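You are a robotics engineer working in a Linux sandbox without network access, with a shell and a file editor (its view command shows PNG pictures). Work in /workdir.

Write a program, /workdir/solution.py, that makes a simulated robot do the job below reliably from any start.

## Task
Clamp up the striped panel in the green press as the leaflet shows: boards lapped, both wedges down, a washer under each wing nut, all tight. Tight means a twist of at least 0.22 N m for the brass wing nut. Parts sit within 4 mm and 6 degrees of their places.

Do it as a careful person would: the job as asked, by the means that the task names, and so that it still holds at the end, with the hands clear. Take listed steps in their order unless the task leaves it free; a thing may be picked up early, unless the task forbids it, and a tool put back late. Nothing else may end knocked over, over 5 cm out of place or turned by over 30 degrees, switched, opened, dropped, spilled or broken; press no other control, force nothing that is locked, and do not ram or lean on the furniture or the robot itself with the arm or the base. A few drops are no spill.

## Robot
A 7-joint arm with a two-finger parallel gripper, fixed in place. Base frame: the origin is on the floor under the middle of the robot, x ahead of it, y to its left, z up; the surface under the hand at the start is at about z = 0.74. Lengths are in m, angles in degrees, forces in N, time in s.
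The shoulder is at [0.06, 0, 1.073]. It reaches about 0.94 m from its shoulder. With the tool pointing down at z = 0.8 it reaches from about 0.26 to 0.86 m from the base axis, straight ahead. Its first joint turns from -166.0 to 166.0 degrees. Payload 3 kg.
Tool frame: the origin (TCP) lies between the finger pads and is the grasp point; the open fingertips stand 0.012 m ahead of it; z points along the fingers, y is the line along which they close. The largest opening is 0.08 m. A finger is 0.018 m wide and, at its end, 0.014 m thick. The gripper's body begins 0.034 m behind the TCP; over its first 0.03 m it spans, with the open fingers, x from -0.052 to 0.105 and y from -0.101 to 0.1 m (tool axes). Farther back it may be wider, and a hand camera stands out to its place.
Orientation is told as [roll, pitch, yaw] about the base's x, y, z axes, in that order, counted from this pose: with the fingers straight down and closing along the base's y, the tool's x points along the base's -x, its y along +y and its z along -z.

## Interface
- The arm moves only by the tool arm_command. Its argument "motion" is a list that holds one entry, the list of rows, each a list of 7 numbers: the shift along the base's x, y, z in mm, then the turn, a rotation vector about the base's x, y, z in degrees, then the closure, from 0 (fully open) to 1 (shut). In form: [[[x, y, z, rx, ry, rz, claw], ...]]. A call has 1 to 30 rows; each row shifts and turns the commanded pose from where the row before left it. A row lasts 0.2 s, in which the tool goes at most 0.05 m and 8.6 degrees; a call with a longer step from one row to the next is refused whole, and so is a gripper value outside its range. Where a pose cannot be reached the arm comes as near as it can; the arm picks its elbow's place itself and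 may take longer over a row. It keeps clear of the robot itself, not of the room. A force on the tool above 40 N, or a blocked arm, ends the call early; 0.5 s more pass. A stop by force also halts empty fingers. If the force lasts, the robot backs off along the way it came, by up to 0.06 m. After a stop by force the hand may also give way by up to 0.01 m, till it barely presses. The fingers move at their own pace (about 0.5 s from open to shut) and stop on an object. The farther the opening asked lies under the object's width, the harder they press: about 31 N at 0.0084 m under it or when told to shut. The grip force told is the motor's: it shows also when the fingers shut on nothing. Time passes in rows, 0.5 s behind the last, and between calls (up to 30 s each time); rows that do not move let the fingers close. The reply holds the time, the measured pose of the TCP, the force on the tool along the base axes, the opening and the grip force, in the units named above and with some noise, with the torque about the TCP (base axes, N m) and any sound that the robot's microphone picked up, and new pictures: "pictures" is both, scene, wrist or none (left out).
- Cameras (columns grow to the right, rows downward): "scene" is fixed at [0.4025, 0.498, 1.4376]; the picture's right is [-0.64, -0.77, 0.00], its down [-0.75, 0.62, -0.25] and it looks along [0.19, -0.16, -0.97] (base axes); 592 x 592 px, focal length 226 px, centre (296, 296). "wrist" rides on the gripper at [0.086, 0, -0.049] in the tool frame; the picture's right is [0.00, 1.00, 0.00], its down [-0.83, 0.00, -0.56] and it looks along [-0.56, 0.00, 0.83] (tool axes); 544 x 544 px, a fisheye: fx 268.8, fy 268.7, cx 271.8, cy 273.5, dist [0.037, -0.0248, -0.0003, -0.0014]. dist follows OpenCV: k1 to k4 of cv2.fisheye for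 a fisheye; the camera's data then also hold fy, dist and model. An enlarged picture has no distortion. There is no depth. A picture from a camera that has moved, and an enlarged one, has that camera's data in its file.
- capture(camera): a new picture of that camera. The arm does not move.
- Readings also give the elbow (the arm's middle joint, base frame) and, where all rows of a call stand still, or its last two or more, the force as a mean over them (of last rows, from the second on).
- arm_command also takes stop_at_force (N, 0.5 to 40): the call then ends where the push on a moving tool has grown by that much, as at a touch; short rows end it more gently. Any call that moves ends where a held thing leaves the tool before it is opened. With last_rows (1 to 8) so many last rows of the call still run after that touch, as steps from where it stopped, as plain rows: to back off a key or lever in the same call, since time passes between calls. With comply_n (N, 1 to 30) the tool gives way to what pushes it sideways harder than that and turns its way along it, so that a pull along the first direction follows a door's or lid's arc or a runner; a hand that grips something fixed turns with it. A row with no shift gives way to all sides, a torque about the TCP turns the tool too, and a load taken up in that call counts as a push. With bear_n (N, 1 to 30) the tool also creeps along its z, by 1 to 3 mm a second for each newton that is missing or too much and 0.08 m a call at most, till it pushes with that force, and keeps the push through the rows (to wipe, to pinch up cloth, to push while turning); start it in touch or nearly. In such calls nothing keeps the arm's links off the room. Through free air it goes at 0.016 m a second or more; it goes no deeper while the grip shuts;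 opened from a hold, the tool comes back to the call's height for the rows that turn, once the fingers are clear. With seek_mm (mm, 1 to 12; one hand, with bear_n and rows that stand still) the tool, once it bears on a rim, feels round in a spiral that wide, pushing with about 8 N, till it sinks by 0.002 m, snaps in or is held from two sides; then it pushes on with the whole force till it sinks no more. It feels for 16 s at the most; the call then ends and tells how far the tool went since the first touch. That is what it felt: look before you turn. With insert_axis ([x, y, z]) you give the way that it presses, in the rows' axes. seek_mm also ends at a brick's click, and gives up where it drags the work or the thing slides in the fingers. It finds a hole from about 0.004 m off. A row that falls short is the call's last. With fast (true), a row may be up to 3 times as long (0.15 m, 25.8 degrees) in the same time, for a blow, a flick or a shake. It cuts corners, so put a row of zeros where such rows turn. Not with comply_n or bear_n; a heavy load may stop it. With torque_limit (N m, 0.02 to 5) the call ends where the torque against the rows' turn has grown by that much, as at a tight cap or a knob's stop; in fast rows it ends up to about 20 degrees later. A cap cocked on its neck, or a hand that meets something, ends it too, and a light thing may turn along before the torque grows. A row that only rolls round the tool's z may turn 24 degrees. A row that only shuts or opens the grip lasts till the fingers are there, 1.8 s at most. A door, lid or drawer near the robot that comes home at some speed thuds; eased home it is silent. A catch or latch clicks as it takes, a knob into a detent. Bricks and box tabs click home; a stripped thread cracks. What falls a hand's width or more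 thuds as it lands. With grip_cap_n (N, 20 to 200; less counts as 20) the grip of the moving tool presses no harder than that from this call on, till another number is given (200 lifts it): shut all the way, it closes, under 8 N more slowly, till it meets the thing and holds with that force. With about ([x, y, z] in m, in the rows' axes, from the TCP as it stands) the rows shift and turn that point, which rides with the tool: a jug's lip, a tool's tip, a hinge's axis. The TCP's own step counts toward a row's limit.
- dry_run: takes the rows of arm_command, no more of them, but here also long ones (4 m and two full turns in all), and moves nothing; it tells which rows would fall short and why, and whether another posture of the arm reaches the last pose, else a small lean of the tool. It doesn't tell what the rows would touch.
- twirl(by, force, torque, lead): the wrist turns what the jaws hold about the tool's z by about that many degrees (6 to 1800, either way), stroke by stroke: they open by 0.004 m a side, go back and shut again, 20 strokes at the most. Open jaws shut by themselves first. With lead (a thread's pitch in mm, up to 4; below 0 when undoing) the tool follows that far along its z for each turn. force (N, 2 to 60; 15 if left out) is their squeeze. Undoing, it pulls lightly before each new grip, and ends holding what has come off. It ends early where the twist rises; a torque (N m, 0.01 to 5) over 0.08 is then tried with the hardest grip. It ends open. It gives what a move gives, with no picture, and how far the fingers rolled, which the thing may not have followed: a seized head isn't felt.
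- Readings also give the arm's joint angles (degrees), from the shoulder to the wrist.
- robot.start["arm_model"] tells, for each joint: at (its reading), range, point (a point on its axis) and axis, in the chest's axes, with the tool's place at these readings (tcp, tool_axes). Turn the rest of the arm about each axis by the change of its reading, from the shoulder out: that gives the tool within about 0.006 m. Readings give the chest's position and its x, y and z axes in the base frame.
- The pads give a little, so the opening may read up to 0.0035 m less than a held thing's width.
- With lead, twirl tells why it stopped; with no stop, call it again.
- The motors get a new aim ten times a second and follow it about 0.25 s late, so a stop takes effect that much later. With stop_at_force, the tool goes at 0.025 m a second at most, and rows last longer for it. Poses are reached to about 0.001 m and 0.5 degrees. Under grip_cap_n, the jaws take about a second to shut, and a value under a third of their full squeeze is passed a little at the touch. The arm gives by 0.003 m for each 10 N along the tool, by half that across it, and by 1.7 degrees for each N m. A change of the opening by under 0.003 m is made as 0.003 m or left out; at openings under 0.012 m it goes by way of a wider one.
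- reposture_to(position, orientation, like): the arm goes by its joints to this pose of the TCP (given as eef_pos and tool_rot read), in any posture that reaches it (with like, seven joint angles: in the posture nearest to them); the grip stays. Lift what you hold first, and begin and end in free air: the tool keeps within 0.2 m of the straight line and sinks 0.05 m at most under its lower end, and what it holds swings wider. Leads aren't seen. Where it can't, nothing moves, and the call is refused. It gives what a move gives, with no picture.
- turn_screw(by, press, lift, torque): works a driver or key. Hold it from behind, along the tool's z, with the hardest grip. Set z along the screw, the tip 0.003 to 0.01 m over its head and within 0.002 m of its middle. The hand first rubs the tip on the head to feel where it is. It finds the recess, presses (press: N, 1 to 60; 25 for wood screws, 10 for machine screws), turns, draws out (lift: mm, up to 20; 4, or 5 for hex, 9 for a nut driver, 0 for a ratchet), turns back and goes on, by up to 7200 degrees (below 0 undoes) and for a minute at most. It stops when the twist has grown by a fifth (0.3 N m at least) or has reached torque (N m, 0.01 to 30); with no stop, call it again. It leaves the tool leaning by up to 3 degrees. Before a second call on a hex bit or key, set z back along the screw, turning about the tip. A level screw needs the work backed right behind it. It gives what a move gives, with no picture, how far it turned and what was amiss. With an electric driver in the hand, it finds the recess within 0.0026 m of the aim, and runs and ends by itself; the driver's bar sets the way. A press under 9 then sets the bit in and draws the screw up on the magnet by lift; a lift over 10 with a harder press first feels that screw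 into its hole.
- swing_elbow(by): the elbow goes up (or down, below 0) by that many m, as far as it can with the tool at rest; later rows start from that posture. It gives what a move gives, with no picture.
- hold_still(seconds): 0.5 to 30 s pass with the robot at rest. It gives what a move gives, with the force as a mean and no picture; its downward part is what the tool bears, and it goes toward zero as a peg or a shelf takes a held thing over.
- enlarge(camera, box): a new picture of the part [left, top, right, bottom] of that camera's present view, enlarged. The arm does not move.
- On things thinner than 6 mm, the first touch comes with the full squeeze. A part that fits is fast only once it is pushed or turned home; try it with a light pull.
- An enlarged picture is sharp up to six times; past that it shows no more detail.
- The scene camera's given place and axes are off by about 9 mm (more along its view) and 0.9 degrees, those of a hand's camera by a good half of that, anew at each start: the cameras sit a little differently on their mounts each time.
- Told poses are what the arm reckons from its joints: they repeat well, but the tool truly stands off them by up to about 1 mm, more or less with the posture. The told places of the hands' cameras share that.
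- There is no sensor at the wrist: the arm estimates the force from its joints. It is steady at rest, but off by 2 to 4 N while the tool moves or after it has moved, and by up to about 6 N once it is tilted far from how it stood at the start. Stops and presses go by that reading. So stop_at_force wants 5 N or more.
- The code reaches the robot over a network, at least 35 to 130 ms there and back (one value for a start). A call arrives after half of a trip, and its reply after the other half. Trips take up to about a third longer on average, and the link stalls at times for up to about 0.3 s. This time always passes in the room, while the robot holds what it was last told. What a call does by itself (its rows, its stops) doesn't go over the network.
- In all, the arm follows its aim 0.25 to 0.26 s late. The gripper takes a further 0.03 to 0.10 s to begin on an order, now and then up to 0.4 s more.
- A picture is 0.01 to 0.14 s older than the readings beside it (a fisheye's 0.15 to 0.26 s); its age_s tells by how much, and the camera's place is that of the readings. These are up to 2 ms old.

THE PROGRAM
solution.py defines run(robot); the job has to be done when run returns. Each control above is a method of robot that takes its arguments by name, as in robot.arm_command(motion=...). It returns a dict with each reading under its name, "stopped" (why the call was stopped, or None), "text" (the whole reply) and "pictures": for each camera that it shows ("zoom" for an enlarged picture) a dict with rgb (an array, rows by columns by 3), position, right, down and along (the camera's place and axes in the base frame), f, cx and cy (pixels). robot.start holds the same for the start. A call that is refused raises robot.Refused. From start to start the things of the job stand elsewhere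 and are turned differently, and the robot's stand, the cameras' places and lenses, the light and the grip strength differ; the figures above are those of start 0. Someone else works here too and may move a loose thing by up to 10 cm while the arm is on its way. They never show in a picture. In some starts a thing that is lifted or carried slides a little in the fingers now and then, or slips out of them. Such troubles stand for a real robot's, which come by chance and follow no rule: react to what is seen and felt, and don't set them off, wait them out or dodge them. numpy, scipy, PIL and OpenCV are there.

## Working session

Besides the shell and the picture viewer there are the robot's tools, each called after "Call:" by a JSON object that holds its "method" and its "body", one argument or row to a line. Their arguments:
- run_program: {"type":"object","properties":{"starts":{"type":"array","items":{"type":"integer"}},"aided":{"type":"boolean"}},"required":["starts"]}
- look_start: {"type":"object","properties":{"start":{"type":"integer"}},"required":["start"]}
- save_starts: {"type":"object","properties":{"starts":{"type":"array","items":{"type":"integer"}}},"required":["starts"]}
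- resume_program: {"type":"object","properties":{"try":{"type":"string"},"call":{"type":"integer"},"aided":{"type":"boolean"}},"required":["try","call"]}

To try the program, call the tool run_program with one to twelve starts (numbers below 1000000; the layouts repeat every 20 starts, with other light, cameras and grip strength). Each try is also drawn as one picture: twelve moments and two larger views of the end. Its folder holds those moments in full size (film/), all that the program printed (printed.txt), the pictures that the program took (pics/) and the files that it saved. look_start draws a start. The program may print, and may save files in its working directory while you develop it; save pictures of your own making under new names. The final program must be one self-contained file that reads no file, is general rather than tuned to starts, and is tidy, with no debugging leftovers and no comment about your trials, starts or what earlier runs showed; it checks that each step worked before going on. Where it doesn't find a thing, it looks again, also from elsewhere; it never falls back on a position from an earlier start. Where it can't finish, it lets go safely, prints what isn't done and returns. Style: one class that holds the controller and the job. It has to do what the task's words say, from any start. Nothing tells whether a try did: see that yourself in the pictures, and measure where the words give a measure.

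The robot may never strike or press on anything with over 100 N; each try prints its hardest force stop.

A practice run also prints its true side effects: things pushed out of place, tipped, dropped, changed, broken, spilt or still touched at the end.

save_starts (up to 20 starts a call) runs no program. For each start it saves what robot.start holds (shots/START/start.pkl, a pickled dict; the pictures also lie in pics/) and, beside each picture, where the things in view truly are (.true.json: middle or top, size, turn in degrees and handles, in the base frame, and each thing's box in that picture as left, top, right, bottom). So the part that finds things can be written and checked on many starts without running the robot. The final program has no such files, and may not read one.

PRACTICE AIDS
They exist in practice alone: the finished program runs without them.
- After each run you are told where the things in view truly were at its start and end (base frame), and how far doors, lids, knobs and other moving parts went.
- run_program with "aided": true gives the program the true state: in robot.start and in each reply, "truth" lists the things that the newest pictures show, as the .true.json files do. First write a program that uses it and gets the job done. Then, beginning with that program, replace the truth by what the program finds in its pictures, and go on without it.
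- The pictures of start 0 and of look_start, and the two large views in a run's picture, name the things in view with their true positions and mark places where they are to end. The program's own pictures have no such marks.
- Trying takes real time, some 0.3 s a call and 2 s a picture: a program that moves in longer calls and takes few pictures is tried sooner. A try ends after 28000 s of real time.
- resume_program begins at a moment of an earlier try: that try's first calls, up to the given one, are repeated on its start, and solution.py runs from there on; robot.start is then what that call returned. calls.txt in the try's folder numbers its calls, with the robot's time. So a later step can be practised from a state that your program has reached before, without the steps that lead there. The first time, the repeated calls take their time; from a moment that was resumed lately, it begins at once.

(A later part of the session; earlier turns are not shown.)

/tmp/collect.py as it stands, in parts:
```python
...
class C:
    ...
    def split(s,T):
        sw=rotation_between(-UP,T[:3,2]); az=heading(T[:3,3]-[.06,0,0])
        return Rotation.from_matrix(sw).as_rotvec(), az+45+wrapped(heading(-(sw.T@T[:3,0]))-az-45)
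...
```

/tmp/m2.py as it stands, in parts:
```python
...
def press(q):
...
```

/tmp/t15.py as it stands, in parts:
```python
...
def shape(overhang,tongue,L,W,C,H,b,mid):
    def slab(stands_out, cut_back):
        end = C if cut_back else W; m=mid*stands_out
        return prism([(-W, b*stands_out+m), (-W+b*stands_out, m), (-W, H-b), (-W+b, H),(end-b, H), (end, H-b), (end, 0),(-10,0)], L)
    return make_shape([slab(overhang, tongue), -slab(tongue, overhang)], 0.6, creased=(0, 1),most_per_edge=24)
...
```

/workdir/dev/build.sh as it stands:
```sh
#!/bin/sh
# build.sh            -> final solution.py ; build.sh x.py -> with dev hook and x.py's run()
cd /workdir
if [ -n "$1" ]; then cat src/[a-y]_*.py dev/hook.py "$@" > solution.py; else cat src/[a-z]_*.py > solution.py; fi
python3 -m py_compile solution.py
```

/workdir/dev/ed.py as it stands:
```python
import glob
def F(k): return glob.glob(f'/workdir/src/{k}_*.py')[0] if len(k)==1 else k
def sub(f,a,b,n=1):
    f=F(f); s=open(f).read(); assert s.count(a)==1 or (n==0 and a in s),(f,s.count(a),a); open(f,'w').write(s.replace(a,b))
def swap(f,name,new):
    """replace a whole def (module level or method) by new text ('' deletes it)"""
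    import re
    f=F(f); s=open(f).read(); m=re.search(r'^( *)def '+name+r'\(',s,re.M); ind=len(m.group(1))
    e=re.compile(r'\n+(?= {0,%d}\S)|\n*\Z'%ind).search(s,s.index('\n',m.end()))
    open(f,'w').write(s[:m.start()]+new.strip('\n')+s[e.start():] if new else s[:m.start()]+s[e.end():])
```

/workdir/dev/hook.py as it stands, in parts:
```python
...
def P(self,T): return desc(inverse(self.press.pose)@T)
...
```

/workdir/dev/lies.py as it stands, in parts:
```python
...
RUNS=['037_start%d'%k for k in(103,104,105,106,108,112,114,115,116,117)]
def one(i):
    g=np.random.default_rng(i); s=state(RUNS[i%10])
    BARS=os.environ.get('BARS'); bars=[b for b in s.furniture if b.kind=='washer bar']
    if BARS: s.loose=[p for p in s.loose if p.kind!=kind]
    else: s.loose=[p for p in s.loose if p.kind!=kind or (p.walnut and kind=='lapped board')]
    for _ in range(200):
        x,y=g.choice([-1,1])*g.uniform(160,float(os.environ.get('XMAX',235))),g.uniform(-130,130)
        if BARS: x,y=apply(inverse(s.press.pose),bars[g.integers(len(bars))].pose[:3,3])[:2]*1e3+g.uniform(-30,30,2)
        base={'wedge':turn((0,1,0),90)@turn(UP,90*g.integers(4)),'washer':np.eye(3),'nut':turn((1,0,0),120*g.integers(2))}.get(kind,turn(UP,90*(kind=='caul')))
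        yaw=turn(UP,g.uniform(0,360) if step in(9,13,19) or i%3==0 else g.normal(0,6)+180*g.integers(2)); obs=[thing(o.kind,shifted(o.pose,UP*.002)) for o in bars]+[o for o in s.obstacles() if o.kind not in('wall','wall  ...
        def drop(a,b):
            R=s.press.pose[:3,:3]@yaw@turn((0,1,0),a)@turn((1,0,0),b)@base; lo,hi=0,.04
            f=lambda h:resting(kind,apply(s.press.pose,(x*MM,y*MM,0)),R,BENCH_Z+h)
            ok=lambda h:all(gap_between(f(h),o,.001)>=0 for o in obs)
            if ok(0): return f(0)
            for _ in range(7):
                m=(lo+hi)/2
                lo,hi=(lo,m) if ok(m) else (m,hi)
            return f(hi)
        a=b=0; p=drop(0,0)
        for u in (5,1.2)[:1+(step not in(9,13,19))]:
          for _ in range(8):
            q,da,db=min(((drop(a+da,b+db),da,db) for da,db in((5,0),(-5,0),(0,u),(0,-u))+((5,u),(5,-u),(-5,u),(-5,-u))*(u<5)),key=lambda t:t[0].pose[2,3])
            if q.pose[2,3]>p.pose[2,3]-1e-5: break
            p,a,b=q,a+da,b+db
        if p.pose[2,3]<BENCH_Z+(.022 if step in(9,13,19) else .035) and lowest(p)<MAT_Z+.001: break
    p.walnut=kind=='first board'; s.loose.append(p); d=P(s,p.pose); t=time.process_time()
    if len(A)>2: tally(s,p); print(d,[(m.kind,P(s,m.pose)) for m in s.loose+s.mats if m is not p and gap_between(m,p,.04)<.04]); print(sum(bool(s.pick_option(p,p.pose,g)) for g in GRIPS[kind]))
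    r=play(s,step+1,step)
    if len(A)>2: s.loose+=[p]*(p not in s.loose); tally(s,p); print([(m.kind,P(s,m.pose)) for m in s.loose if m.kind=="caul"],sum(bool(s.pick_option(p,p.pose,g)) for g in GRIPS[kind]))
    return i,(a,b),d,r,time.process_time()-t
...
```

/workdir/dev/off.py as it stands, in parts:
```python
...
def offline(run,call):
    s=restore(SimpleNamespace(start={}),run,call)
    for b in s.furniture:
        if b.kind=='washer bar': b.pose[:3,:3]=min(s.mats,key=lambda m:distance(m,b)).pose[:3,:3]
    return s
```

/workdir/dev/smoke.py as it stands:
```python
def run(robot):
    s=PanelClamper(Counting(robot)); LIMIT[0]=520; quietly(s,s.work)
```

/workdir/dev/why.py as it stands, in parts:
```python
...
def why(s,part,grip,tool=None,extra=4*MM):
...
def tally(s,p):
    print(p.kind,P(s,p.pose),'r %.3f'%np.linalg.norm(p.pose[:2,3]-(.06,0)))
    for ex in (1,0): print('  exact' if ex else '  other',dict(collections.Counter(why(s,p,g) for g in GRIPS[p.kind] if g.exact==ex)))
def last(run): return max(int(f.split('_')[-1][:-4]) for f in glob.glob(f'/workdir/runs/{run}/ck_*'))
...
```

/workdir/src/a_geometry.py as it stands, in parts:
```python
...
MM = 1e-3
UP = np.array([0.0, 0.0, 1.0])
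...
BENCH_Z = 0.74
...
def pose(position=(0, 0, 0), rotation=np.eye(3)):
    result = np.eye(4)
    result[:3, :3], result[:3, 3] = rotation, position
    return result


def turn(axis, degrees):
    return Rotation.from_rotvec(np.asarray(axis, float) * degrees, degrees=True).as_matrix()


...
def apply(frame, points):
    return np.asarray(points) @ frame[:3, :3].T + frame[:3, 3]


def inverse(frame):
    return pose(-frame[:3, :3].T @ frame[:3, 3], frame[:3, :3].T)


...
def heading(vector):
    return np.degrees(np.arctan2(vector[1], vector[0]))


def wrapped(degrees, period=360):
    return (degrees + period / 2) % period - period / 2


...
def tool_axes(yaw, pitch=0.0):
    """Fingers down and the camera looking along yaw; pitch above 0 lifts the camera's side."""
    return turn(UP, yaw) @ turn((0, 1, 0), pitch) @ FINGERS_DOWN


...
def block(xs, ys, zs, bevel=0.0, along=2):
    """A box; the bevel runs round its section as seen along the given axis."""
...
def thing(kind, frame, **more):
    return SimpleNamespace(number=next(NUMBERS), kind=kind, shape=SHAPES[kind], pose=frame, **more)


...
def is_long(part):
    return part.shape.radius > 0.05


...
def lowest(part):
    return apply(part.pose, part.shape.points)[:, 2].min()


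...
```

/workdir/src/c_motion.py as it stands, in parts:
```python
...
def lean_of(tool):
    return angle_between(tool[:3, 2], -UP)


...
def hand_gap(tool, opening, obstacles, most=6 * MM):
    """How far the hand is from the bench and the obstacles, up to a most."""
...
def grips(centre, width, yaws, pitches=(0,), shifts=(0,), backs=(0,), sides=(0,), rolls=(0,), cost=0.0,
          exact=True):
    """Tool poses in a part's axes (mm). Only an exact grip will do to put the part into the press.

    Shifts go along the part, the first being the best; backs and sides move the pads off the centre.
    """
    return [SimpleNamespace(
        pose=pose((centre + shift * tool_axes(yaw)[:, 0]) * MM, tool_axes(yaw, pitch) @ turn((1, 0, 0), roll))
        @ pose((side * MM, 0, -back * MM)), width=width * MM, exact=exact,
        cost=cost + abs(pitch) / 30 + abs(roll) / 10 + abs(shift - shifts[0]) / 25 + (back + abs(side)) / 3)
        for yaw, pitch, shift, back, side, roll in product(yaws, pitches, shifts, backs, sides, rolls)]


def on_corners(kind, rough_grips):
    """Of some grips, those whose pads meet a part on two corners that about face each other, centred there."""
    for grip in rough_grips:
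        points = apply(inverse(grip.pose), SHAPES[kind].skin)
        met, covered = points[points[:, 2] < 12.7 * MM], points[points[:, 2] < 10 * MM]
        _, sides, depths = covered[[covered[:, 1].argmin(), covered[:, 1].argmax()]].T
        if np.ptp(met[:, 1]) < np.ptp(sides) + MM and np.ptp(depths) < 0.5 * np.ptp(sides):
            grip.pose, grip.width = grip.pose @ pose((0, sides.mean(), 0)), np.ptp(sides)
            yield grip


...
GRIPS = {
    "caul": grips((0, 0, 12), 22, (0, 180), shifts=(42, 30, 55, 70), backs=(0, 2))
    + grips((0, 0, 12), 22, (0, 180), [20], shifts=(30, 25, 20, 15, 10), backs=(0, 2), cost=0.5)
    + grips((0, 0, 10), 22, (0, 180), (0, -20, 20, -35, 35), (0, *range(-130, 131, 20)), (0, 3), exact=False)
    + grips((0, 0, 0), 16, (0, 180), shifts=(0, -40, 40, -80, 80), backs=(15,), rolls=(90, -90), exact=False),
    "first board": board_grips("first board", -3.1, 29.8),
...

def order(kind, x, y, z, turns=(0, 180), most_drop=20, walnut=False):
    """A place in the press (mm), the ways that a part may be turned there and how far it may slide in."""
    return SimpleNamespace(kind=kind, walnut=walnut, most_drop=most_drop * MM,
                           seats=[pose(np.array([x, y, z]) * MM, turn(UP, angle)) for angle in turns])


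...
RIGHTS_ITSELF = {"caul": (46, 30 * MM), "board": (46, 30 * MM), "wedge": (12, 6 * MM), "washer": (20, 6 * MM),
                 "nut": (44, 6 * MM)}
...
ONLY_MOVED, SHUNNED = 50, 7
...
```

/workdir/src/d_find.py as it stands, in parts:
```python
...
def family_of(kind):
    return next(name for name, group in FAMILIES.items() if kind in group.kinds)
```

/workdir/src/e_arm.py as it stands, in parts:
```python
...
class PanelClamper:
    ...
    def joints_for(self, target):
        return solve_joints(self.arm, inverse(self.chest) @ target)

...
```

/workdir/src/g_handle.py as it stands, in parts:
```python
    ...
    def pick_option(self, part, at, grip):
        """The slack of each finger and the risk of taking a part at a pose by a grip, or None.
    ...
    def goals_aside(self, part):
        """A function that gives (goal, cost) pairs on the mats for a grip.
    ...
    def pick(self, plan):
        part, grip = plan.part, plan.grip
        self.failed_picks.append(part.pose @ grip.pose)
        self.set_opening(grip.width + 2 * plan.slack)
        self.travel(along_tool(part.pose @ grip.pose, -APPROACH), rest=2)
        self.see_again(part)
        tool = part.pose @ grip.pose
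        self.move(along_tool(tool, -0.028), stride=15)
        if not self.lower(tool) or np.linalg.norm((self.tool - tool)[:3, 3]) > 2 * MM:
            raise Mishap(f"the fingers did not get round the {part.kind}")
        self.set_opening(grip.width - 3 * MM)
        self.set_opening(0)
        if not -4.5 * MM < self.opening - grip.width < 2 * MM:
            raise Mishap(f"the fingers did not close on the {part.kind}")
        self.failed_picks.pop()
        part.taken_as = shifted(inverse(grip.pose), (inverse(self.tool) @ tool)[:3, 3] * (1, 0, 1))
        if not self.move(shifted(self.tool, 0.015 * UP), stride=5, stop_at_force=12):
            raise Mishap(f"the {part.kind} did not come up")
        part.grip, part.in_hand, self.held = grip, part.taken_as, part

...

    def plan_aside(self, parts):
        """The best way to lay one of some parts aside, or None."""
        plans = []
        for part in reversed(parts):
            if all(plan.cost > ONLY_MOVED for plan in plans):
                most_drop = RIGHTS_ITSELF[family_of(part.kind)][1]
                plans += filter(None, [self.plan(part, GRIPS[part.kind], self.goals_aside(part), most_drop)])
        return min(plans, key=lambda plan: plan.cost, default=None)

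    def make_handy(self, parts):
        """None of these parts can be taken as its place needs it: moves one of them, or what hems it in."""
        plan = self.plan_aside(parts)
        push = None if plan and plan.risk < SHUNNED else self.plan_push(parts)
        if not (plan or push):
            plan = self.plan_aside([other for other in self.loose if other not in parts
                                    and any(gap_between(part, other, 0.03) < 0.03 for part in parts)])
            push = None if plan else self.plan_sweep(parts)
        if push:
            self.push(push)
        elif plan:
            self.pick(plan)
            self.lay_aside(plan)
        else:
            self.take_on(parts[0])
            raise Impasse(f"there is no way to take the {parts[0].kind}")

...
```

```bash
cd /workdir && python3 - <<'EOF'
exec(open('/workdir/dev/ed.py').read())
f='/workdir/dev/lies.py'
sub(f,"        if BARS: x,y=","        if ONP: x,y=g.choice([-1,1])*g.uniform(float(ONP),150),g.uniform(-88,88)\n        if BARS: x,y=")
sub(f,"    BARS=os.environ.get('BARS');","    ONP=os.environ.get('ONP'); BARS=os.environ.get('BARS');")
sub(f,"lo,hi=0,.04","lo,hi=0,.09 if ONP else .04")
sub(f,"for _ in range(7):","for _ in range(9 if ONP else 7):")
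sub(f,"        if p.pose[2,3]<BENCH_Z+(.022","        if ONP and lowest(p)<BENCH_Z+.021: break\n        if p.pose[2,3]<BENCH_Z+(.022")
EOF
cat dev/plans.py; time ONP=115 timeout 500 python3 dev/lies.py nut 16 2>&1 | cut -c1-200
```

```text
exec(open('/workdir/dev/why.py').read())
import io,contextlib,os
def orders(): return [order('caul',0,y,8.3) for y in(56,-56)]+[order(k,-82.5+30.3*i,0,23.3,(0,),9,w) for i,(k,w) in enumerate(PANEL)]+[order('wedge',97.4,y,30,most_drop=8) for y in(22,-22)]+[order('caul',0,y,38.3) for y in(56,-56)]+[order('washer',x,y,48.4,range(0,360,15),8) for x,y,_ in STUDS/MM]+[order('nut',x,y,63.1,range(0,360,15),0) for x,y,_ in STUDS/MM]
def stock(run):
    cks=sorted(int(f.split('_')[-1][:-4]) for f in glob.glob(f'/workdir/runs/{run}/ck_*'))
    if not cks: return None
    s=offline(run,cks[0])
    if s.missing('wedge') and os.path.exists(f'/workdir/runs/{run}/log.pkl'):
        for n in _pk.load(open(f'/workdir/runs/{run}/log.pkl','rb'))['notes']:
            if n['kind']=='wedge' and n['support']>.65 and s.missing('wedge') and all(distance(p,thing('wedge',n['pose']))>.01 for p in s.loose): s.loose.append(thing('wedge',n['pose'],walnut=False))
    return s
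def play(s,upto=99,start=0):
    out=[]; T=['']; last=[None]
    def pick(q): last[0]=q
    def aside(q):
        s.spots_tried.append(q.goal[:3,3]); p=q.part; T[0]+=f'[c{q.cost:.0f} r{q.risk:.1f} l{lean_of(p.pose@q.grip.pose):.0f} t{angle_between(q.goal[:3,2],UP):.0f} d{q.drop*1e3:.0f}]'; p.pose=settled(p.kind,q.goal,MAT_Z).pose; s.loose.remove(p); s.loose.append(p)
    def push(q): T[0]+=f'[push {(s.press.pose[:2,:2].T@(q.goal-q.part.pose)[:2,3]*1e3).round()}]'; q.part.pose=q.goal
    s.pick,s.lay_aside,s.push,s.lift_elbow=pick,aside,push,lambda:0; s.take_stock=lambda:setattr(s,'stock_is_fresh',True)
    s.parts_for=lambda o:[p for p in s.loose if (p.kind,p.walnut)==(o.kind,o.walnut)]
    for o in orders()[start:upto]:
        T[0]=o.kind[0]
        try:
            with contextlib.redirect_stdout(io.StringIO()): s.fetch(o)
        except Mishap as m: out.append(T[0]+':'+str(m)[:14].upper()); continue
        q=last[0]; p=q.part; out.append(T[0]+(f'{q.drop*1e3:.0f}' if q.drop>.0005 else '')+(f'r{q.risk:.1f}' if q.risk>1.5 else ''))
        s.loose.remove(p); p.pose=s.press.pose@shifted(o.seats[0],UP*{'wedge':-.0035,'nut':-.007}.get(o.kind,0)); s.count_in(p)
    return ' '.join(out)
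if len(sys.argv)>1:
  for g in sys.argv[1:]:
    for r in sorted(glob.glob(f'/workdir/runs/{g}')):
        r=os.path.basename(r); s=stock(r); t0=time.time()
        if s: print(r[-2:],play(s),'%.0fs'%(time.time()-t0),flush=True)
1 (0, 0) [148.2  -33.11   5.54] [  0.   0. -62.] n[push [ -0. -20.]][c10 r1.8 l55 t0 d3] 38.996443355
2 (0, 0) [-138.92  -19.07    5.65] [  0.    0.  124.5] n:THERE IS NO WA 11.637183865999999
3 (30, 0) [-128.7     2.96    9.68] [  -0.    30.  -148.8] n:THERE IS NO WA 7.307448784
5 (-40, 0) [132.25  31.11  10.51] [   0.  -40. -160.] n:THERE IS NO WA 6.595798635999998
6 (5, -30) [128.1   85.8    9.56] [  90.     5.  -117.2] n:THERE IS NO WA 10.159083164999998
7 (5, 0) [142.73  21.5   11.02] [120.    5.   77.5] n:THERE IS NO WA 20.590024161000002
8 (-10, -5) [-140.05  -31.86    7.33] [ -5.  -10.  -39.1] n:THERE IS NO WA 10.907769743999992
9 (-5, -30) [136.22  -3.91   9.64] [90.  -5.  70.2] n:THERE IS NO WA 9.573285333000001
10 (-25, -5) [133.12 -31.25   9.17] [  -5.   -25.  -141.9] n:THERE IS NO WA 7.320231717999988
11 (0, 0) [-127.37   16.13    5.63] [  0.    0.  -71.2] n:THERE IS NO WA 7.84069822299999
12 (-5, -30) [-140.52   17.65    9.64] [  90.   -5. -167.] n:THERE IS NO WA 9.31989845199999
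14 (5, -30) [145.1   24.87   9.54] [ 90.    5.  -85.6] n:THERE IS NO WA 7.260146938999995
15 (-5, -30) [134.8  -28.24   9.64] [ 90.   -5.  148.7] n:THERE IS NO WA 8.069024606999989
Counter({(0, 0, True): 12, (1, 0, False): 3, (1, 1, False): 1}) 38.996443355
real	1m54.672s
user	3m33.362s
sys	0m0.421s
```

```bash
cd /workdir && cat src/a_geometry.py | sed -n '1,400p' | awk 'NR>95'
```

```text
def capped_block(xs, ys, height, bevel=0.8):
    """A box that stands on z = 0, with a bevel round its top."""
    inner = [(low + bevel, high - bevel) for low, high in (xs, ys)]
    return np.vstack([block(xs, ys, (0, height - bevel)), block(*inner, (height, height))])


def lathe(profile, x=0.0, y=0.0, sides=32):
    angles = np.linspace(0, 2 * np.pi, sides, endpoint=False)
    return np.vstack([np.c_[x + r * np.cos(angles), y + r * np.sin(angles), np.full(sides, z)]
                      for r, z in profile])


def prism(profile, half_width):
    return np.array([(x, y, z) for x, z in profile for y in (-half_width, half_width)], float)


def make_shape(pieces, spacing, creased=(), holes=(), most_per_edge=200):
    """A union of convex pieces, with the edge points that a camera may see of it.

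    An edge point is a row: place, direction, the normals of its two faces, whether it also shows as
    a crease, and the length (mm) it stands for. Holes are (x, y, z, radius, side) circles across z.
    """
    corners = [np.asarray(piece) * MM for piece in pieces]
    hulls = [ConvexHull(piece) for piece in corners]
    planes = [np.unique(hull.equations.round(7), axis=0) for hull in hulls]
    rows = []
    for index, (points, hull) in enumerate(zip(corners, hulls)):
        own = []
        normals = hull.equations[:, :3]
        for face, neighbours in enumerate(hull.neighbors):
            for apex, other in enumerate(neighbours):
                flatness = normals[face] @ normals[other]
                if other < face or flatness > 0.99999:
                    continue
                start, end = points[np.delete(hull.simplices[face], apex)]
                length = np.linalg.norm(end - start) / MM
                number = min(int(length / spacing + 0.7), most_per_edge)
                upright = np.abs(normals[[face, other], 2]).min() < 0.01
                crease = index in creased and flatness < (0.8 if upright else 0.6)
                own += [[*(start + (end - start) * (k + 0.5) / number), *unit(end - start),
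                         *normals[face], *normals[other], crease, length / number] for k in range(number)]
        own = np.array(own)
        for other, faces in enumerate(planes):
            if other != index:
                gaps = np.sort(own[:, :3] @ faces[:, :3].T + faces[:, 3]) / MM
                on_top = (np.abs(own[:, 2]) < 0.1 * MM) & (corners[other][:, 2].max() < 0.1 * MM)
                own = own[(gaps[:, -1] > 0.3) | (on_top & (gaps[:, -2] < -0.5))]
        rows.append(own)
    for x, y, z, radius, side in holes:
        for angle in np.linspace(0, 2 * np.pi, 24, endpoint=False):
            out = np.array([np.cos(angle), np.sin(angle), 0])
            place = (np.array([x, y, z]) + radius * out) * MM
            rows.append([[*place, *np.cross(UP, out), 0, 0, side, 0, 0, side, True, radius * np.pi / 12]])
    every = np.vstack(corners)
    edges = np.vstack(rows)
    return SimpleNamespace(corners=corners, planes=planes, edges=edges, points=every,
                           skin=np.vstack([every, edges[:, :3]]),
                           boxes=[(piece.min(0), piece.max(0)) for piece in corners],
                           radius=np.linalg.norm(every, axis=1).max(), longest=np.ptp(every, axis=0).argmax())


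STUDS = np.array([(x, y, 62) for x in (132, -132) for y in (56, -56)]) * MM


def press_shape(studs):
    """Origin in the middle of the base's top, x from the fence to the wedge block."""
    pieces = [block((-155, 155), (-95, 95), (-20, 0)),
              capped_block((-100.2, 100.2), (81, 93.2), 21.5),
              capped_block((-100.2, 100.2), (-93.2, -81), 21.5),
              capped_block((-115.4, -101.2), (-40.2, 40.2), 25.8),
              capped_block((109.5, 120.2), (-42.2, 42.2), 25.8)]
    pieces += [capped_block((102, 113), ys, 25.8)
               for ys in ((-42.2, -33.5), (-10.5, 10.5), (33.5, 42.2))]
    pieces += [lathe([(4, 0), (4, 60), (3.2, 61.8)], x, y, 24) for x, y, _ in studs]
    return make_shape(pieces, 2.5)


def board_shape(overhang, tongue):
    """The overhang is on top toward -x, the tongue below toward +x."""
    def slab(stands_out, cut_back):
        end = 11.8 if cut_back else 18
        profile = [(-18, stands_out), (-18 + stands_out, 0), (-18, 5.8), (-16.9, 6.85),
                   (end - 1.1, 6.85), (end, 5.8), (end, 0)]
        return prism(profile, 79.5)
    return make_shape([slab(overhang, tongue), -slab(tongue, overhang)], 0.6, creased=(0, 1),
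                      most_per_edge=24)


def wedge_shape():
    """Stands along z, the narrow end down, and tapers across x."""
    def section(inset):
        half = [(10.15 - inset, -26 + inset), (12.45 - inset, 12), (12.65 - inset, 26 - inset)]
        return half + [(-x, z) for x, z in half]
    return make_shape([np.vstack([prism(section(0), 9.9), prism(section(1.1), 11)])], 1.5)


def nut_shape():
    """Origin in the middle of the hub, the wings up and along x."""
    wing = np.array([(7, -4.2), (13.6, -2.2), (19.5, 6.5), (20.1, 12.8), (17.5, 16.1), (12, 16.1),
                     (6.9, 5.5)])
    pieces = [lathe([(9.55, -5.5), (9.55, 5.5)]), prism(wing, 2.37), prism(wing * (-1, 1), 2.37)]
    return make_shape(pieces, 1.2, creased=(0,),
                      holes=[(0, 0, 5.5 * side, 4.15, side) for side in (1, -1)])


def finger_shape():
    """The finger on the +y side, its pad's face on y = 0. Its edges are those of its front."""
    shape = make_shape([block((-9, 9), (0, 14.4), (-7.5, 12)),
                        [(x, y, z) for x in (-10, 10) for y, z in ((7, -6), (15, -6), (14, -26), (27, -26))],
                        block((-11, 11), (14, 28), (-36, -24))], 2.0)
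    tip = [(8.8, y, 10.05, 0, 1, 0) for y in np.arange(1.5, 13, 0.25)]
    sides = [(8.8, y, z, 0, 0, 1) for y in (9.36, 14.35) for z in np.arange(-3, 7, 0.25)]
    shape.marks = np.pad(np.array(tip + sides) * (MM, MM, MM, 1, 1, 1), ((0, 0), (0, 8)))
    return shape


SHAPES = {
    "finger": finger_shape(),
    "palm": make_shape([block((-30, 20), (-101, 101), (-70, -34))], 50),
    "body": make_shape([block((-32, 32), (-101, 101), (-130, -34)),
                        block((-54, -20), (-50, 50), (-130, -45)),
                        block((30, 103), (-50, 50), (-130, -52))], 6),
    "flange": make_shape([lathe([(52, -290), (52, -130)], sides=10), block((-35, 35), (-88, 88), (-165, -130))], 12),
    "wrist": make_shape([lathe([(40, -62), (70, -25), (70, 25), (40, 62)], sides=10)], 12),
    "washer bar": make_shape([block((-21, 21), (-4.5, 4.5), (-8, -2))], 3),
    "wall": make_shape([block((0, 300), (-900, 900), (0, 900))], 900),
    "wall lamp": make_shape([block((-700, -555), (-900, -50), (150, 900))], 900),
    "leaflet": make_shape([prism([(0, 7), (3, 5), (153, 263), (150, 265)], 210)], 6),
    "mat": make_shape([block((-125, 125), (-165, 165), (-8, 0))], 6),
    "press": press_shape(STUDS / MM),
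    "press without studs": press_shape([]),
    "caul": make_shape([block((-144.7, 144.7), (-11, 11), (-8, 8), 0.5, along=0)], 1.0, creased=(0,),
                       holes=[(x, 0, 7.6 * side, 4.7, side) for x in (-132, 132) for side in (1, -1)],
                       most_per_edge=50),
    "first board": board_shape(overhang=False, tongue=True),
    "lapped board": board_shape(overhang=True, tongue=True),
    "last board": board_shape(overhang=True, tongue=False),
    "wedge": wedge_shape(),
    "washer": make_shape([lathe([(12.1, -2), (12.1, 2)], sides=48)], 1.2, creased=(0,),
                         holes=[(0, 0, 2 * side, 4.35, side) for side in (1, -1)]),
    "nut": nut_shape(),
}

NUMBERS = count()


def thing(kind, frame, **more):
    return SimpleNamespace(number=next(NUMBERS), kind=kind, shape=SHAPES[kind], pose=frame, **more)


def gap_between(first, second, most=0.02):
    """About how far two parts are apart, up to a most; below 0 where they overlap."""
    if np.linalg.norm(first.pose[:3, 3] - second.pose[:3, 3]) > first.shape.radius + second.shape.radius + most:
        return most
    for one, other in ((first, second), (second, first)):
        points = apply(inverse(other.pose) @ one.pose, one.shape.skin)
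        least, greatest = points.min(0), points.max(0)
        for faces, (low, high) in zip(other.shape.planes, other.shape.boxes):
            if (least < high + most).all() and (greatest > low - most).all():
                beyond = np.maximum(low - points, points - high)
                near = beyond.max(1) < most
                if near.any():
                    outside = np.linalg.norm(np.maximum(beyond[near], 0), axis=1)
                    inside = (points[near] @ faces[:, :3].T + faces[:, 3]).max(1)
                    most = min(most, np.where(outside > 0, np.maximum(inside, outside), inside).min())
                    if most <= 0:
                        return most
    return most


def encloses(part, point):
    local = np.r_[apply(inverse(part.pose), point), 1]
    return any((faces @ local < MM).all() for faces in part.shape.planes)


def distance(first, second):
    """How far the middles of two things are apart, seen from above."""
    return np.linalg.norm((first.pose - second.pose)[:2, 3])


def is_long(part):
    return part.shape.radius > 0.05


def long_axis(part):
    return part.pose[:3, part.shape.longest]


def lengthwise(part):
    """A frame in a part's middle with a level y. Its x runs along the part, and is level too unless that is long."""
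    axis = long_axis(part)
    pitch = angle_between(axis, UP) - 90 if is_long(part) else 0
    return pose(part.pose[:3, 3], turn(UP, heading(axis)) @ turn((0, 1, 0), pitch))


def lowest(part):
    return apply(part.pose, part.shape.points)[:, 2].min()


def height_under(positions, parts):
    """The height of the highest surface of the bench or of these parts at a position, or at each of many."""
    height = np.full(np.shape(positions)[:-1], BENCH_Z)
    for part in parts:
        start = apply(inverse(part.pose), np.multiply(positions, (1, 1, 0)))
        for faces in part.shape.planes:
            rise, room = faces[:, :3] @ part.pose[2, :3], -faces[:, 3] - start @ faces[:, :3].T
            top = (room[..., rise > 0.01] / rise[rise > 0.01]).min(-1)
            height = np.where((rise * top[..., None] < room + 0.1 * MM).all(-1), np.maximum(height, top), height)
    return height[()]


# ---------------------------------------------------------------- the arm

def arm_frames(model, joints):
    """The joints' points and axes, and the tool's pose, in the chest's axes."""
    frame, points, axes = np.eye(4), [], []
    for point, axis, change in zip(model["point"], model["axis"], joints - model["at"]):
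        points.append(apply(frame, point))
        axes.append(frame[:3, :3] @ axis)
        rotation = cv2.Rodrigues(axis * np.radians(change))[0]
        frame = frame @ pose(point - rotation @ point, rotation)
    return np.array(points), np.array(axes), frame @ model["tool"]


def solve_joints(model, target):
    """The elbow-up joint angles that give a tool pose in the chest's axes, or None."""
    low, high = model["range"].T
    azimuth = heading(target[:3, 3] - model["point"][0])
    upright = rotation_between(target[:3, 2], -UP) @ target[:3, :3]
    roll = wrapped(azimuth - heading(-upright[:, 0]) - (low[6] + high[6]) / 2) + (low[6] + high[6]) / 2
    joints = np.array([azimuth, 15, 0, 115, 0, 50, roll], float)
    ease = np.array([1, 1, 0.15, 1, 1, 1, 1])
    for _ in range(40):
        points, axes, tool = arm_frames(model, joints)
        spin = cv2.Rodrigues(target[:3, :3] @ tool[:3, :3].T)[0].ravel()
        error = np.r_[target[:3, 3] - tool[:3, 3], 0.3 * spin]
        if np.linalg.norm(error) < 0.3 * MM:
            return joints
        jacobian = np.c_[np.cross(axes, tool[:3, 3] - points), 0.3 * axes].T * ease
        step = np.degrees(ease * (jacobian.T @ np.linalg.solve(
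            jacobian @ jacobian.T + 1e-4 * np.eye(6), error)))
        joints = np.clip(joints + step * min(1, 25 / np.abs(step).max()), low + 2, high - 2)
    return None
```

```bash
cd /workdir && grep -n "def tool_axes" -A6 src/a_geometry.py; grep -n "def hand_parts" -A8 src/*.py; cat > /tmp/pocket.py <<'EOF'
import sys; sys.argv=sys.argv[:1]
exec(open('/workdir/dev/plans.py').read())
run='037_start103'
def state(step):
    for c in sorted(int(f.split('_')[-1][:-4]) for f in glob.glob(f'/workdir/runs/{run}/ck_*')):
        s=offline(run,c)
        if len(s.placed)==step: return s
for step in (16,19):
  s=state(step); obs=s.furniture+s.fixed; R=s.press.pose[:3,:3]
  for side in (-1,):
    for twist in (0,180,90):
      for z in (2,12,19):
        row=[]
        for lean in (0,10,20,30,40,50,60,70):
            axes=R@turn((0,1,0),side*lean)@tool_axes(twist)
            tips=block((-9,9),(-14.4,14.4),(-4,12))*MM@(R.T@axes).T
            best=None
            for x in range(170,110,-2):
                tool=pose(apply(s.press.pose,(side*(x*MM+(-side*tips[:,0]).max()),0,z*MM-tips[:,2].min())),axes)
                if hand_gap(tool,0,obs)>MM: best=x
            row.append(best)
        print(step,side,'twist',twist,'z',z,row)
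EOF
python3 /tmp/pocket.py
```

```text
80:def tool_axes(yaw, pitch=0.0):
81-    """Fingers down and the camera looking along yaw; pitch above 0 lifts the camera's side."""
82-    return turn(UP, yaw) @ turn((0, 1, 0), pitch) @ FINGERS_DOWN
83-
84-
85-# ---------------------------------------------------------------- shapes (corners in mm)
86-
src/b_vision.py:51:def hand_parts(tool, opening, behind="palm"):
src/b_vision.py-52-    """The fingers, and behind them the palm as the camera sees it or the hand's whole body."""
src/b_vision.py-53-    fingers = [thing("finger", tool @ pose((0, side * opening / 2, 0), np.diag([1, side, 1])))
src/b_vision.py-54-               for side in (1, -1)]
src/b_vision.py-55-    return fingers + [thing(behind, tool)]
src/b_vision.py-56-
src/b_vision.py-57-
src/b_vision.py-58-def hidden(points, eye, part, margin):
src/b_vision.py-59-    """Which points lie behind a part, grown by the margin, as seen from the eye."""
16 -1 twist 0 z 2 [170, 152, 144, 134, 124, None, None, None]
16 -1 twist 0 z 12 [162, 142, 124, 118, 118, None, None, None]
16 -1 twist 0 z 19 [118, 118, 118, 114, 112, None, None, None]
16 -1 twist 180 z 2 [170, 152, 144, 134, 124, 118, 118, None]
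16 -1 twist 180 z 12 [162, 142, 124, 118, 118, 118, 116, 116]
16 -1 twist 180 z 19 [118, 118, 118, 114, 112, 112, 112, 114]
16 -1 twist 90 z 2 [None, 124, 118, 118, None, None, None, None]
16 -1 twist 90 z 12 [118, 118, 118, 116, 112, None, None, None]
16 -1 twist 90 z 19 [118, 118, 112, 112, 112, None, None, None]
19 -1 twist 0 z 2 [None, None, None, 152, 138, None, None, None]
19 -1 twist 0 z 12 [None, None, 156, 146, 138, None, None, None]
19 -1 twist 0 z 19 [None, 164, 156, 144, 134, None, None, None]
19 -1 twist 180 z 2 [None, None, 156, 144, 134, 126, 118, None]
19 -1 twist 180 z 12 [None, 164, 156, 146, 138, 130, 122, 116]
19 -1 twist 180 z 19 [None, 164, 156, 144, 134, 126, 120, 114]
19 -1 twist 90 z 2 [None, None, 162, 142, None, None, None, None]
19 -1 twist 90 z 12 [None, None, 140, 126, 118, None, None, None]
19 -1 twist 90 z 19 [None, 134, 120, 114, 112, None, None, None]
```

```bash
cd /workdir && cp -r src dev/src14 && cat > /tmp/e.py <<'EOF'
exec(open('/workdir/dev/ed.py').read())
sub('c',"width=width * MM, exact=exact,\n","width=width * MM, exact=exact, rough=False,\n")
sub('c','''def on_corners(kind, rough_grips):''','''def on_corners(kind, candidates):''')
sub('c','''    for grip in rough_grips:''','''    for grip in candidates:''')
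sub('c','''

def order(kind''','''

def rough_grips(part, facing):
    """Grips that shut on a small part from any side, however it then turns in the fingers."""
    for yaw, pitch, ahead in product(range(0, 360, 15), (0, 20, 35, 45, 52, 59), (1, -3)):
        axes = tool_axes(facing + yaw, pitch)
        corner = axes @ (9 * np.sign(pitch), 0, 12) - turn(UP, facing + yaw) @ (ahead, 0, 2.5)
        grip = inverse(part.pose) @ pose((*part.pose[:2, 3], lowest(part)) - corner * MM, axes)
        sides = apply(inverse(grip), part.shape.points)[:, 1]
        yield SimpleNamespace(pose=grip @ pose((0, (sides.min() + sides.max()) / 2, 0)), width=np.ptp(sides),
                              exact=False, rough=True, cost=pitch / 30 - ahead / 3 + np.ptp(sides) / 0.01)


def order(kind''')
sub('g','''        if not -4.5 * MM < self.opening - grip.width < 2 * MM:''','''        if not (2.5 * MM if grip.rough else grip.width - 4.5 * MM) < self.opening < grip.width + 2 * MM:''')
swap('g','plan_aside','''
    def plan_aside(self, parts, rough=False):
        """The best way to lay one of some parts aside, or None."""
        plans = []
        for part in reversed(parts):
            if all(plan.cost > ONLY_MOVED for plan in plans):
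                grips = rough_grips(part, self.facing) if rough else GRIPS[part.kind]
                most_drop = RIGHTS_ITSELF[family_of(part.kind)][1]
                plans += filter(None, [self.plan(part, grips, self.goals_aside(part), most_drop)])
        return min(plans, key=lambda plan: plan.cost, default=None)
''')
sub('g','''        if not (plan or push):
            plan = self.plan_aside([other''','''        if not (plan or push or is_long(parts[0])):
            plan = self.plan_aside(parts, rough=True)
        if not (plan or push):
            plan = self.plan_aside([other''')
EOF
python3 /tmp/e.py && sh dev/build.sh dev/smoke.py && cat dev/off.py && python3 - <<'EOF'
import sys; sys.argv=sys.argv[:1]
exec(open('/workdir/dev/plans.py').read())
a=tool_axes(0,50); print(a.T, a@(9,0,12), a@(-9,0,12))
EOF
time ONP=115 timeout 560 python3 dev/lies.py nut 16 2>&1 | cut -c1-200
```

```text
# offline: exec this, then s=offline(run,call)
import glob,sys,time
exec(compile(''.join(open(f).read() for f in sorted(glob.glob('/workdir/src/[a-y]_*.py')))+open('/workdir/dev/hook.py').read(),'all','exec'))
def offline(run,call):
    s=restore(SimpleNamespace(start={}),run,call)
    for b in s.furniture:
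        if b.kind=='washer bar': b.pose[:3,:3]=min(s.mats,key=lambda m:distance(m,b)).pose[:3,:3]
    return s
[[-0.64  0.    0.77]
 [ 0.    1.    0.  ]
 [-0.77  0.   -0.64]] [-14.98   0.    -0.82] [ -3.41   0.   -14.61]
1 (0, 0) [148.2  -33.11   5.54] [  0.   0. -62.] n[push [ -0. -20.]][c10 r1.8 l55 t0 d3] 41.449805739000006
2 (0, 0) [-138.92  -19.07    5.65] [  0.    0.  124.5] n:THERE IS NO WA 12.979468958
3 (30, 0) [-128.7     2.96    9.68] [  -0.    30.  -148.8] n:THERE IS NO WA 8.590394519000002
5 (-40, 0) [132.25  31.11  10.51] [   0.  -40. -160.] n:THERE IS NO WA 7.777686842999998
6 (5, -30) [128.1   85.8    9.56] [  90.     5.  -117.2] n:THERE IS NO WA 11.387592498000004
7 (5, 0) [142.73  21.5   11.02] [120.    5.   77.5] n:THERE IS NO WA 21.438246565
8 (-10, -5) [-140.05  -31.86    7.33] [ -5.  -10.  -39.1] n:THERE IS NO WA 12.276761081000004
9 (-5, -30) [136.22  -3.91   9.64] [90.  -5.  70.2] n:THERE IS NO WA 10.794069518
10 (-25, -5) [133.12 -31.25   9.17] [  -5.   -25.  -141.9] n:THERE IS NO WA 8.501271708999994
11 (0, 0) [-127.37   16.13    5.63] [  0.    0.  -71.2] n:THERE IS NO WA 9.038381579999992
12 (-5, -30) [-140.52   17.65    9.64] [  90.   -5. -167.] n:THERE IS NO WA 10.540753429999995
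14 (5, -30) [145.1   24.87   9.54] [ 90.    5.  -85.6] n:THERE IS NO WA 8.454413395999993
15 (-5, -30) [134.8  -28.24   9.64] [ 90.   -5.  148.7] n:THERE IS NO WA 9.111178788999993
Counter({(0, 0, True): 12, (1, 0, False): 3, (1, 1, False): 1}) 41.449805739000006
real	2m4.906s
user	3m50.339s
sys	0m0.469s
```

```bash
cd /workdir && cat > /tmp/e.py <<'EOF'
exec(open('/workdir/dev/ed.py').read())
swap('c','rough_grips','''
def rough_grips(part, facing):
    """Grips that shut on a small part from any side, however it then turns in the fingers."""
    for yaw, pitch, past in product(facing + np.arange(0, 360, 15), (0, 20, 35, 45, 52, 59), (1, -3)):
        axes = tool_axes(yaw, pitch)
        tip = (*part.pose[:2, 3], lowest(part)) + turn(UP, yaw) @ (-past, 0, 2.5) * MM
        grip = inverse(part.pose) @ pose(tip - axes @ (-9 * np.sign(pitch), 0, 12) * MM, axes)
        sides = apply(inverse(grip), part.shape.points)[:, 1]
        yield SimpleNamespace(pose=grip @ pose((0, (sides.min() + sides.max()) / 2, 0)), width=np.ptp(sides),
                              exact=False, rough=True, cost=pitch / 30 - past / 3 + np.ptp(sides) / 0.01)
''')
sub('/workdir/dev/why.py',"    for ex in (1,0):","    if not is_long(p): print('  rough',dict(collections.Counter(why(s,p,g) for g in rough_grips(p,s.facing))))\n    for ex in (1,0):")
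EOF
python3 /tmp/e.py && time ONP=115 timeout 560 python3 dev/lies.py nut 16 2>&1 | cut -c1-200
```

```text
2 (0, 0) [-138.92  -19.07    5.65] [  0.    0.  124.5] n:THERE IS NO WA 13.547638939
5 (-40, 0) [132.25  31.11  10.51] [   0.  -40. -160.] n:THERE IS NO WA 8.241516131000004
6 (5, -30) [128.1   85.8    9.56] [  90.     5.  -117.2] n:THERE IS NO WA 11.804919094999995
7 (5, 0) [142.73  21.5   11.02] [120.    5.   77.5] n:THERE IS NO WA 22.183239507000003
8 (-10, -5) [-140.05  -31.86    7.33] [ -5.  -10.  -39.1] n:THERE IS NO WA 12.867934667
10 (-25, -5) [133.12 -31.25   9.17] [  -5.   -25.  -141.9] n:THERE IS NO WA 9.27842116299999
11 (0, 0) [-127.37   16.13    5.63] [  0.    0.  -71.2] n:THERE IS NO WA 9.88943562099999
12 (-5, -30) [-140.52   17.65    9.64] [  90.   -5. -167.] n:THERE IS NO WA 11.417417971000006
14 (5, -30) [145.1   24.87   9.54] [ 90.    5.  -85.6] n:THERE IS NO WA 9.010297921000003
15 (-5, -30) [134.8  -28.24   9.64] [ 90.   -5.  148.7] n:THERE IS NO WA 9.682996467999999
Counter({(0, 0, True): 10, (1, 0, False): 6}) 22.183239507000003
real	1m59.514s
user	3m35.503s
sys	0m0.425s
```

```bash
cd /workdir && python3 - <<'EOF'
exec(open('/workdir/dev/ed.py').read())
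f='/workdir/dev/lies.py'
sub(f,"    p.walnut=kind=='first board';","    _pk.dump((RUNS[i%10],step,p.kind,p.pose),open(f'/tmp/lie_{kind}_{i}.pkl','wb'))\n    if os.environ.get('DUMP'): return i,0,0,'',0\n    p.walnut=kind=='first board';")
EOF
DUMP=1 ONP=115 python3 dev/lies.py nut 16 >/dev/null
cat > /tmp/pk2.py <<'EOF'
import sys; A=sys.argv[1:]; sys.argv=sys.argv[:1]
exec(open('/workdir/dev/plans.py').read())
def load(kind,i):
    run,step,k,T=_pk.load(open(f'/tmp/lie_{kind}_{i}.pkl','rb'))
    for c in sorted(int(f.split('_')[-1][:-4]) for f in glob.glob(f'/workdir/runs/{run}/ck_*')):
        s=offline(run,c)
        if len(s.placed)==step: break
    s.loose=[p for p in s.loose if p.kind!=k]+[thing(k,T,walnut=False)]
    return s,s.loose[-1]
for i in A[1:]:
    s,p=load(A[0],int(i)); print(i,P(s,p.pose),[P(s,q.pose)[:16] for q in s.placed if q.kind=='nut'])
    out=s.press.pose[:3,0]*np.sign(apply(inverse(s.press.pose),p.pose[:3,3])[0])
    for g in rough_grips(p,s.facing):
        t=p.pose@g.pose; dy=wrapped(heading(-t[:3,2])-heading(out))
        if lean_of(t)>50 and abs(dy)<20: print('   lean %.0f dyaw %.0f w %.0f'%(lean_of(t),dy,g.width*1e3),why(s,p,g),s.pick_option(p,p.pose,g), None if s.joints_for(t) is None else s.joints_for(t).round())
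EOF
python3 /tmp/pk2.py nut 2 11 12 14 2>&1 | cut -c1-150
```

```text
2 [-138.92  -19.07    5.65] [  0.    0.  124.5] ['[132.01  56.    ', '[132.01 -56.    ', '[-132.     56.  ']
   lean 52 dyaw -15 w 30 finger/caul None [ 49.  54.  -0.  82. -19.  93. -17.]
   lean 52 dyaw -15 w 30 finger/caul None [ 49.  55.  -0.  80. -19.  94. -17.]
   lean 59 dyaw -15 w 30 finger/caul None [ 50.  61.  -0.  72. -20. 103. -18.]
   lean 59 dyaw -15 w 30 finger/caul None [ 50.  61.  -0.  71. -20. 104. -18.]
   lean 52 dyaw -0 w 36 finger/press None [ 52.  51.  -0.  89. -28.  86. -23.]
   lean 52 dyaw -0 w 36 finger/press None [ 52.  51.  -0.  88. -28.  87. -23.]
   lean 59 dyaw -0 w 36 finger/press None [ 53.  56.  -0.  82. -30.  95. -23.]
   lean 59 dyaw -0 w 36 finger/press None [ 53.  56.  -0.  81. -29.  95. -23.]
   lean 52 dyaw 15 w 39 finger/press None [ 54.  46.  -0.  98. -38.  78. -27.]
   lean 52 dyaw 15 w 39 finger/press None [ 54.  47.  -0.  97. -37.  78. -27.]
   lean 59 dyaw 15 w 39 finger/press None [ 56.  51.  -0.  93. -39.  86. -26.]
   lean 59 dyaw 15 w 39 finger/press None [ 56.  51.  -0.  92. -39.  86. -27.]
11 [-127.37   16.13    5.63] [  0.    0.  -71.2] ['[132.    55.99  ', '[132.   -56.01  ', '[-132.     56.  ']
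   lean 52 dyaw -15 w 36 finger/press None [ 49.  44.  -0. 102. -23.  83. -16.]
   lean 52 dyaw -15 w 36 finger/press None [ 49.  45.  -0. 101. -23.  83. -16.]
   lean 59 dyaw -15 w 36 finger/press None [ 50.  49.  -0.  95. -24.  91. -16.]
   lean 59 dyaw -15 w 36 finger/press None [ 50.  50.  -0.  94. -24.  92. -16.]
   lean 52 dyaw -0 w 40 finger/press None [ 52.  41.  -0. 108. -32.  77. -20.]
   lean 52 dyaw -0 w 40 finger/press None [ 52.  42.  -0. 107. -32.  77. -21.]
   lean 59 dyaw -0 w 40 finger/press None [ 53.  45.  -0. 103. -33.  85. -20.]
   lean 59 dyaw -0 w 40 finger/press None [ 54.  46.  -0. 102. -33.  85. -20.]
   lean 52 dyaw 15 w 40 finger/press None [ 54.  38.  -0. 115. -43.  70. -23.]
   lean 52 dyaw 15 w 40 finger/press None [ 54.  38.  -0. 115. -43.  70. -23.]
   lean 59 dyaw 15 w 40 finger/press None [ 56.  42.  -0. 111. -44.  77. -22.]
   lean 59 dyaw 15 w 40 finger/press None [ 56.  42.  -0. 110. -44.  78. -22.]
12 [-140.52   17.65    9.64] [  90.   -5. -167.] ['[132.01  56.    ', '[132.01 -56.    ', '[-132.     56.  ']
   lean 52 dyaw -15 w 32 finger/press None [ 46.  60.  -0.  71. -21.  97. -20.]
   lean 52 dyaw -15 w 32 finger/press None [ 47.  61.  -0.  70. -21.  98. -20.]
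   lean 59 dyaw -15 w 32 finger/press None [ 48.  67.  -0.  60. -23. 108. -21.]
   lean 59 dyaw -15 w 32 finger/press None [ 48.  68.  -0.  58. -23. 109. -22.]
   lean 52 dyaw -0 w 27 finger/press None [ 49.  55.  -0.  81. -30.  89. -26.]
   lean 52 dyaw -0 w 27 finger/press None [ 49.  56.  -0.  80. -30.  89. -26.]
   lean 59 dyaw -0 w 27 finger/press None [ 51.  61.  -0.  73. -32.  98. -27.]
   lean 59 dyaw -0 w 27 finger/press None [ 51.  61.  -0.  72. -32.  98. -27.]
   lean 52 dyaw 15 w 23 finger/caul None [ 51.  50.  -0.  91. -39.  80. -30.]
   lean 52 dyaw 15 w 23 finger/caul None [ 52.  51.  -0.  90. -39.  80. -30.]
   lean 59 dyaw 15 w 23 finger/caul None [ 53.  54.  -0.  86. -41.  87. -30.]
   lean 59 dyaw 15 w 23 finger/caul None [ 53.  55.  -0.  85. -41.  88. -30.]
14 [145.1   24.87   9.54] [ 90.    5.  -85.6] ['[132.    56.    ', '[132.   -56.    ', '[-132.     56.  ']
   lean 52 dyaw -15 w 40 finger/caul None [ 44.  32.   1. 127.  81.  52.  27.]
   lean 52 dyaw -15 w 40 finger/caul None [ 43.  32.   1. 127.  80.  52.  26.]
   lean 59 dyaw -15 w 40 finger/caul None [ 41.  35.   1. 126.  82.  59.  23.]
   lean 59 dyaw -15 w 40 finger/caul None [ 40.  35.   1. 126.  82.  59.  23.]
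   lean 52 dyaw -0 w 40 finger/press None [ 42.  36.   1. 120.  65.  59.  28.]
   lean 52 dyaw -0 w 40 finger/caul None [ 42.  36.   1. 120.  64.  59.  28.]
   lean 59 dyaw -0 w 40 finger/press None [ 40.  38.   1. 118.  66.  66.  26.]
   lean 59 dyaw -0 w 40 finger/caul None [ 39.  39.   1. 118.  66.  66.  26.]
   lean 52 dyaw 15 w 40 finger/press None [ 43.  40.   1. 112.  51.  67.  28.]
   lean 52 dyaw 15 w 40 finger/press None [ 42.  40.   1. 112.  51.  67.  28.]
   lean 59 dyaw 15 w 40 finger/press None [ 40.  43.   1. 109.  53.  74.  27.]
   lean 59 dyaw 15 w 40 finger/press None [ 40.  43.   1. 108.  53.  74.  27.]
```

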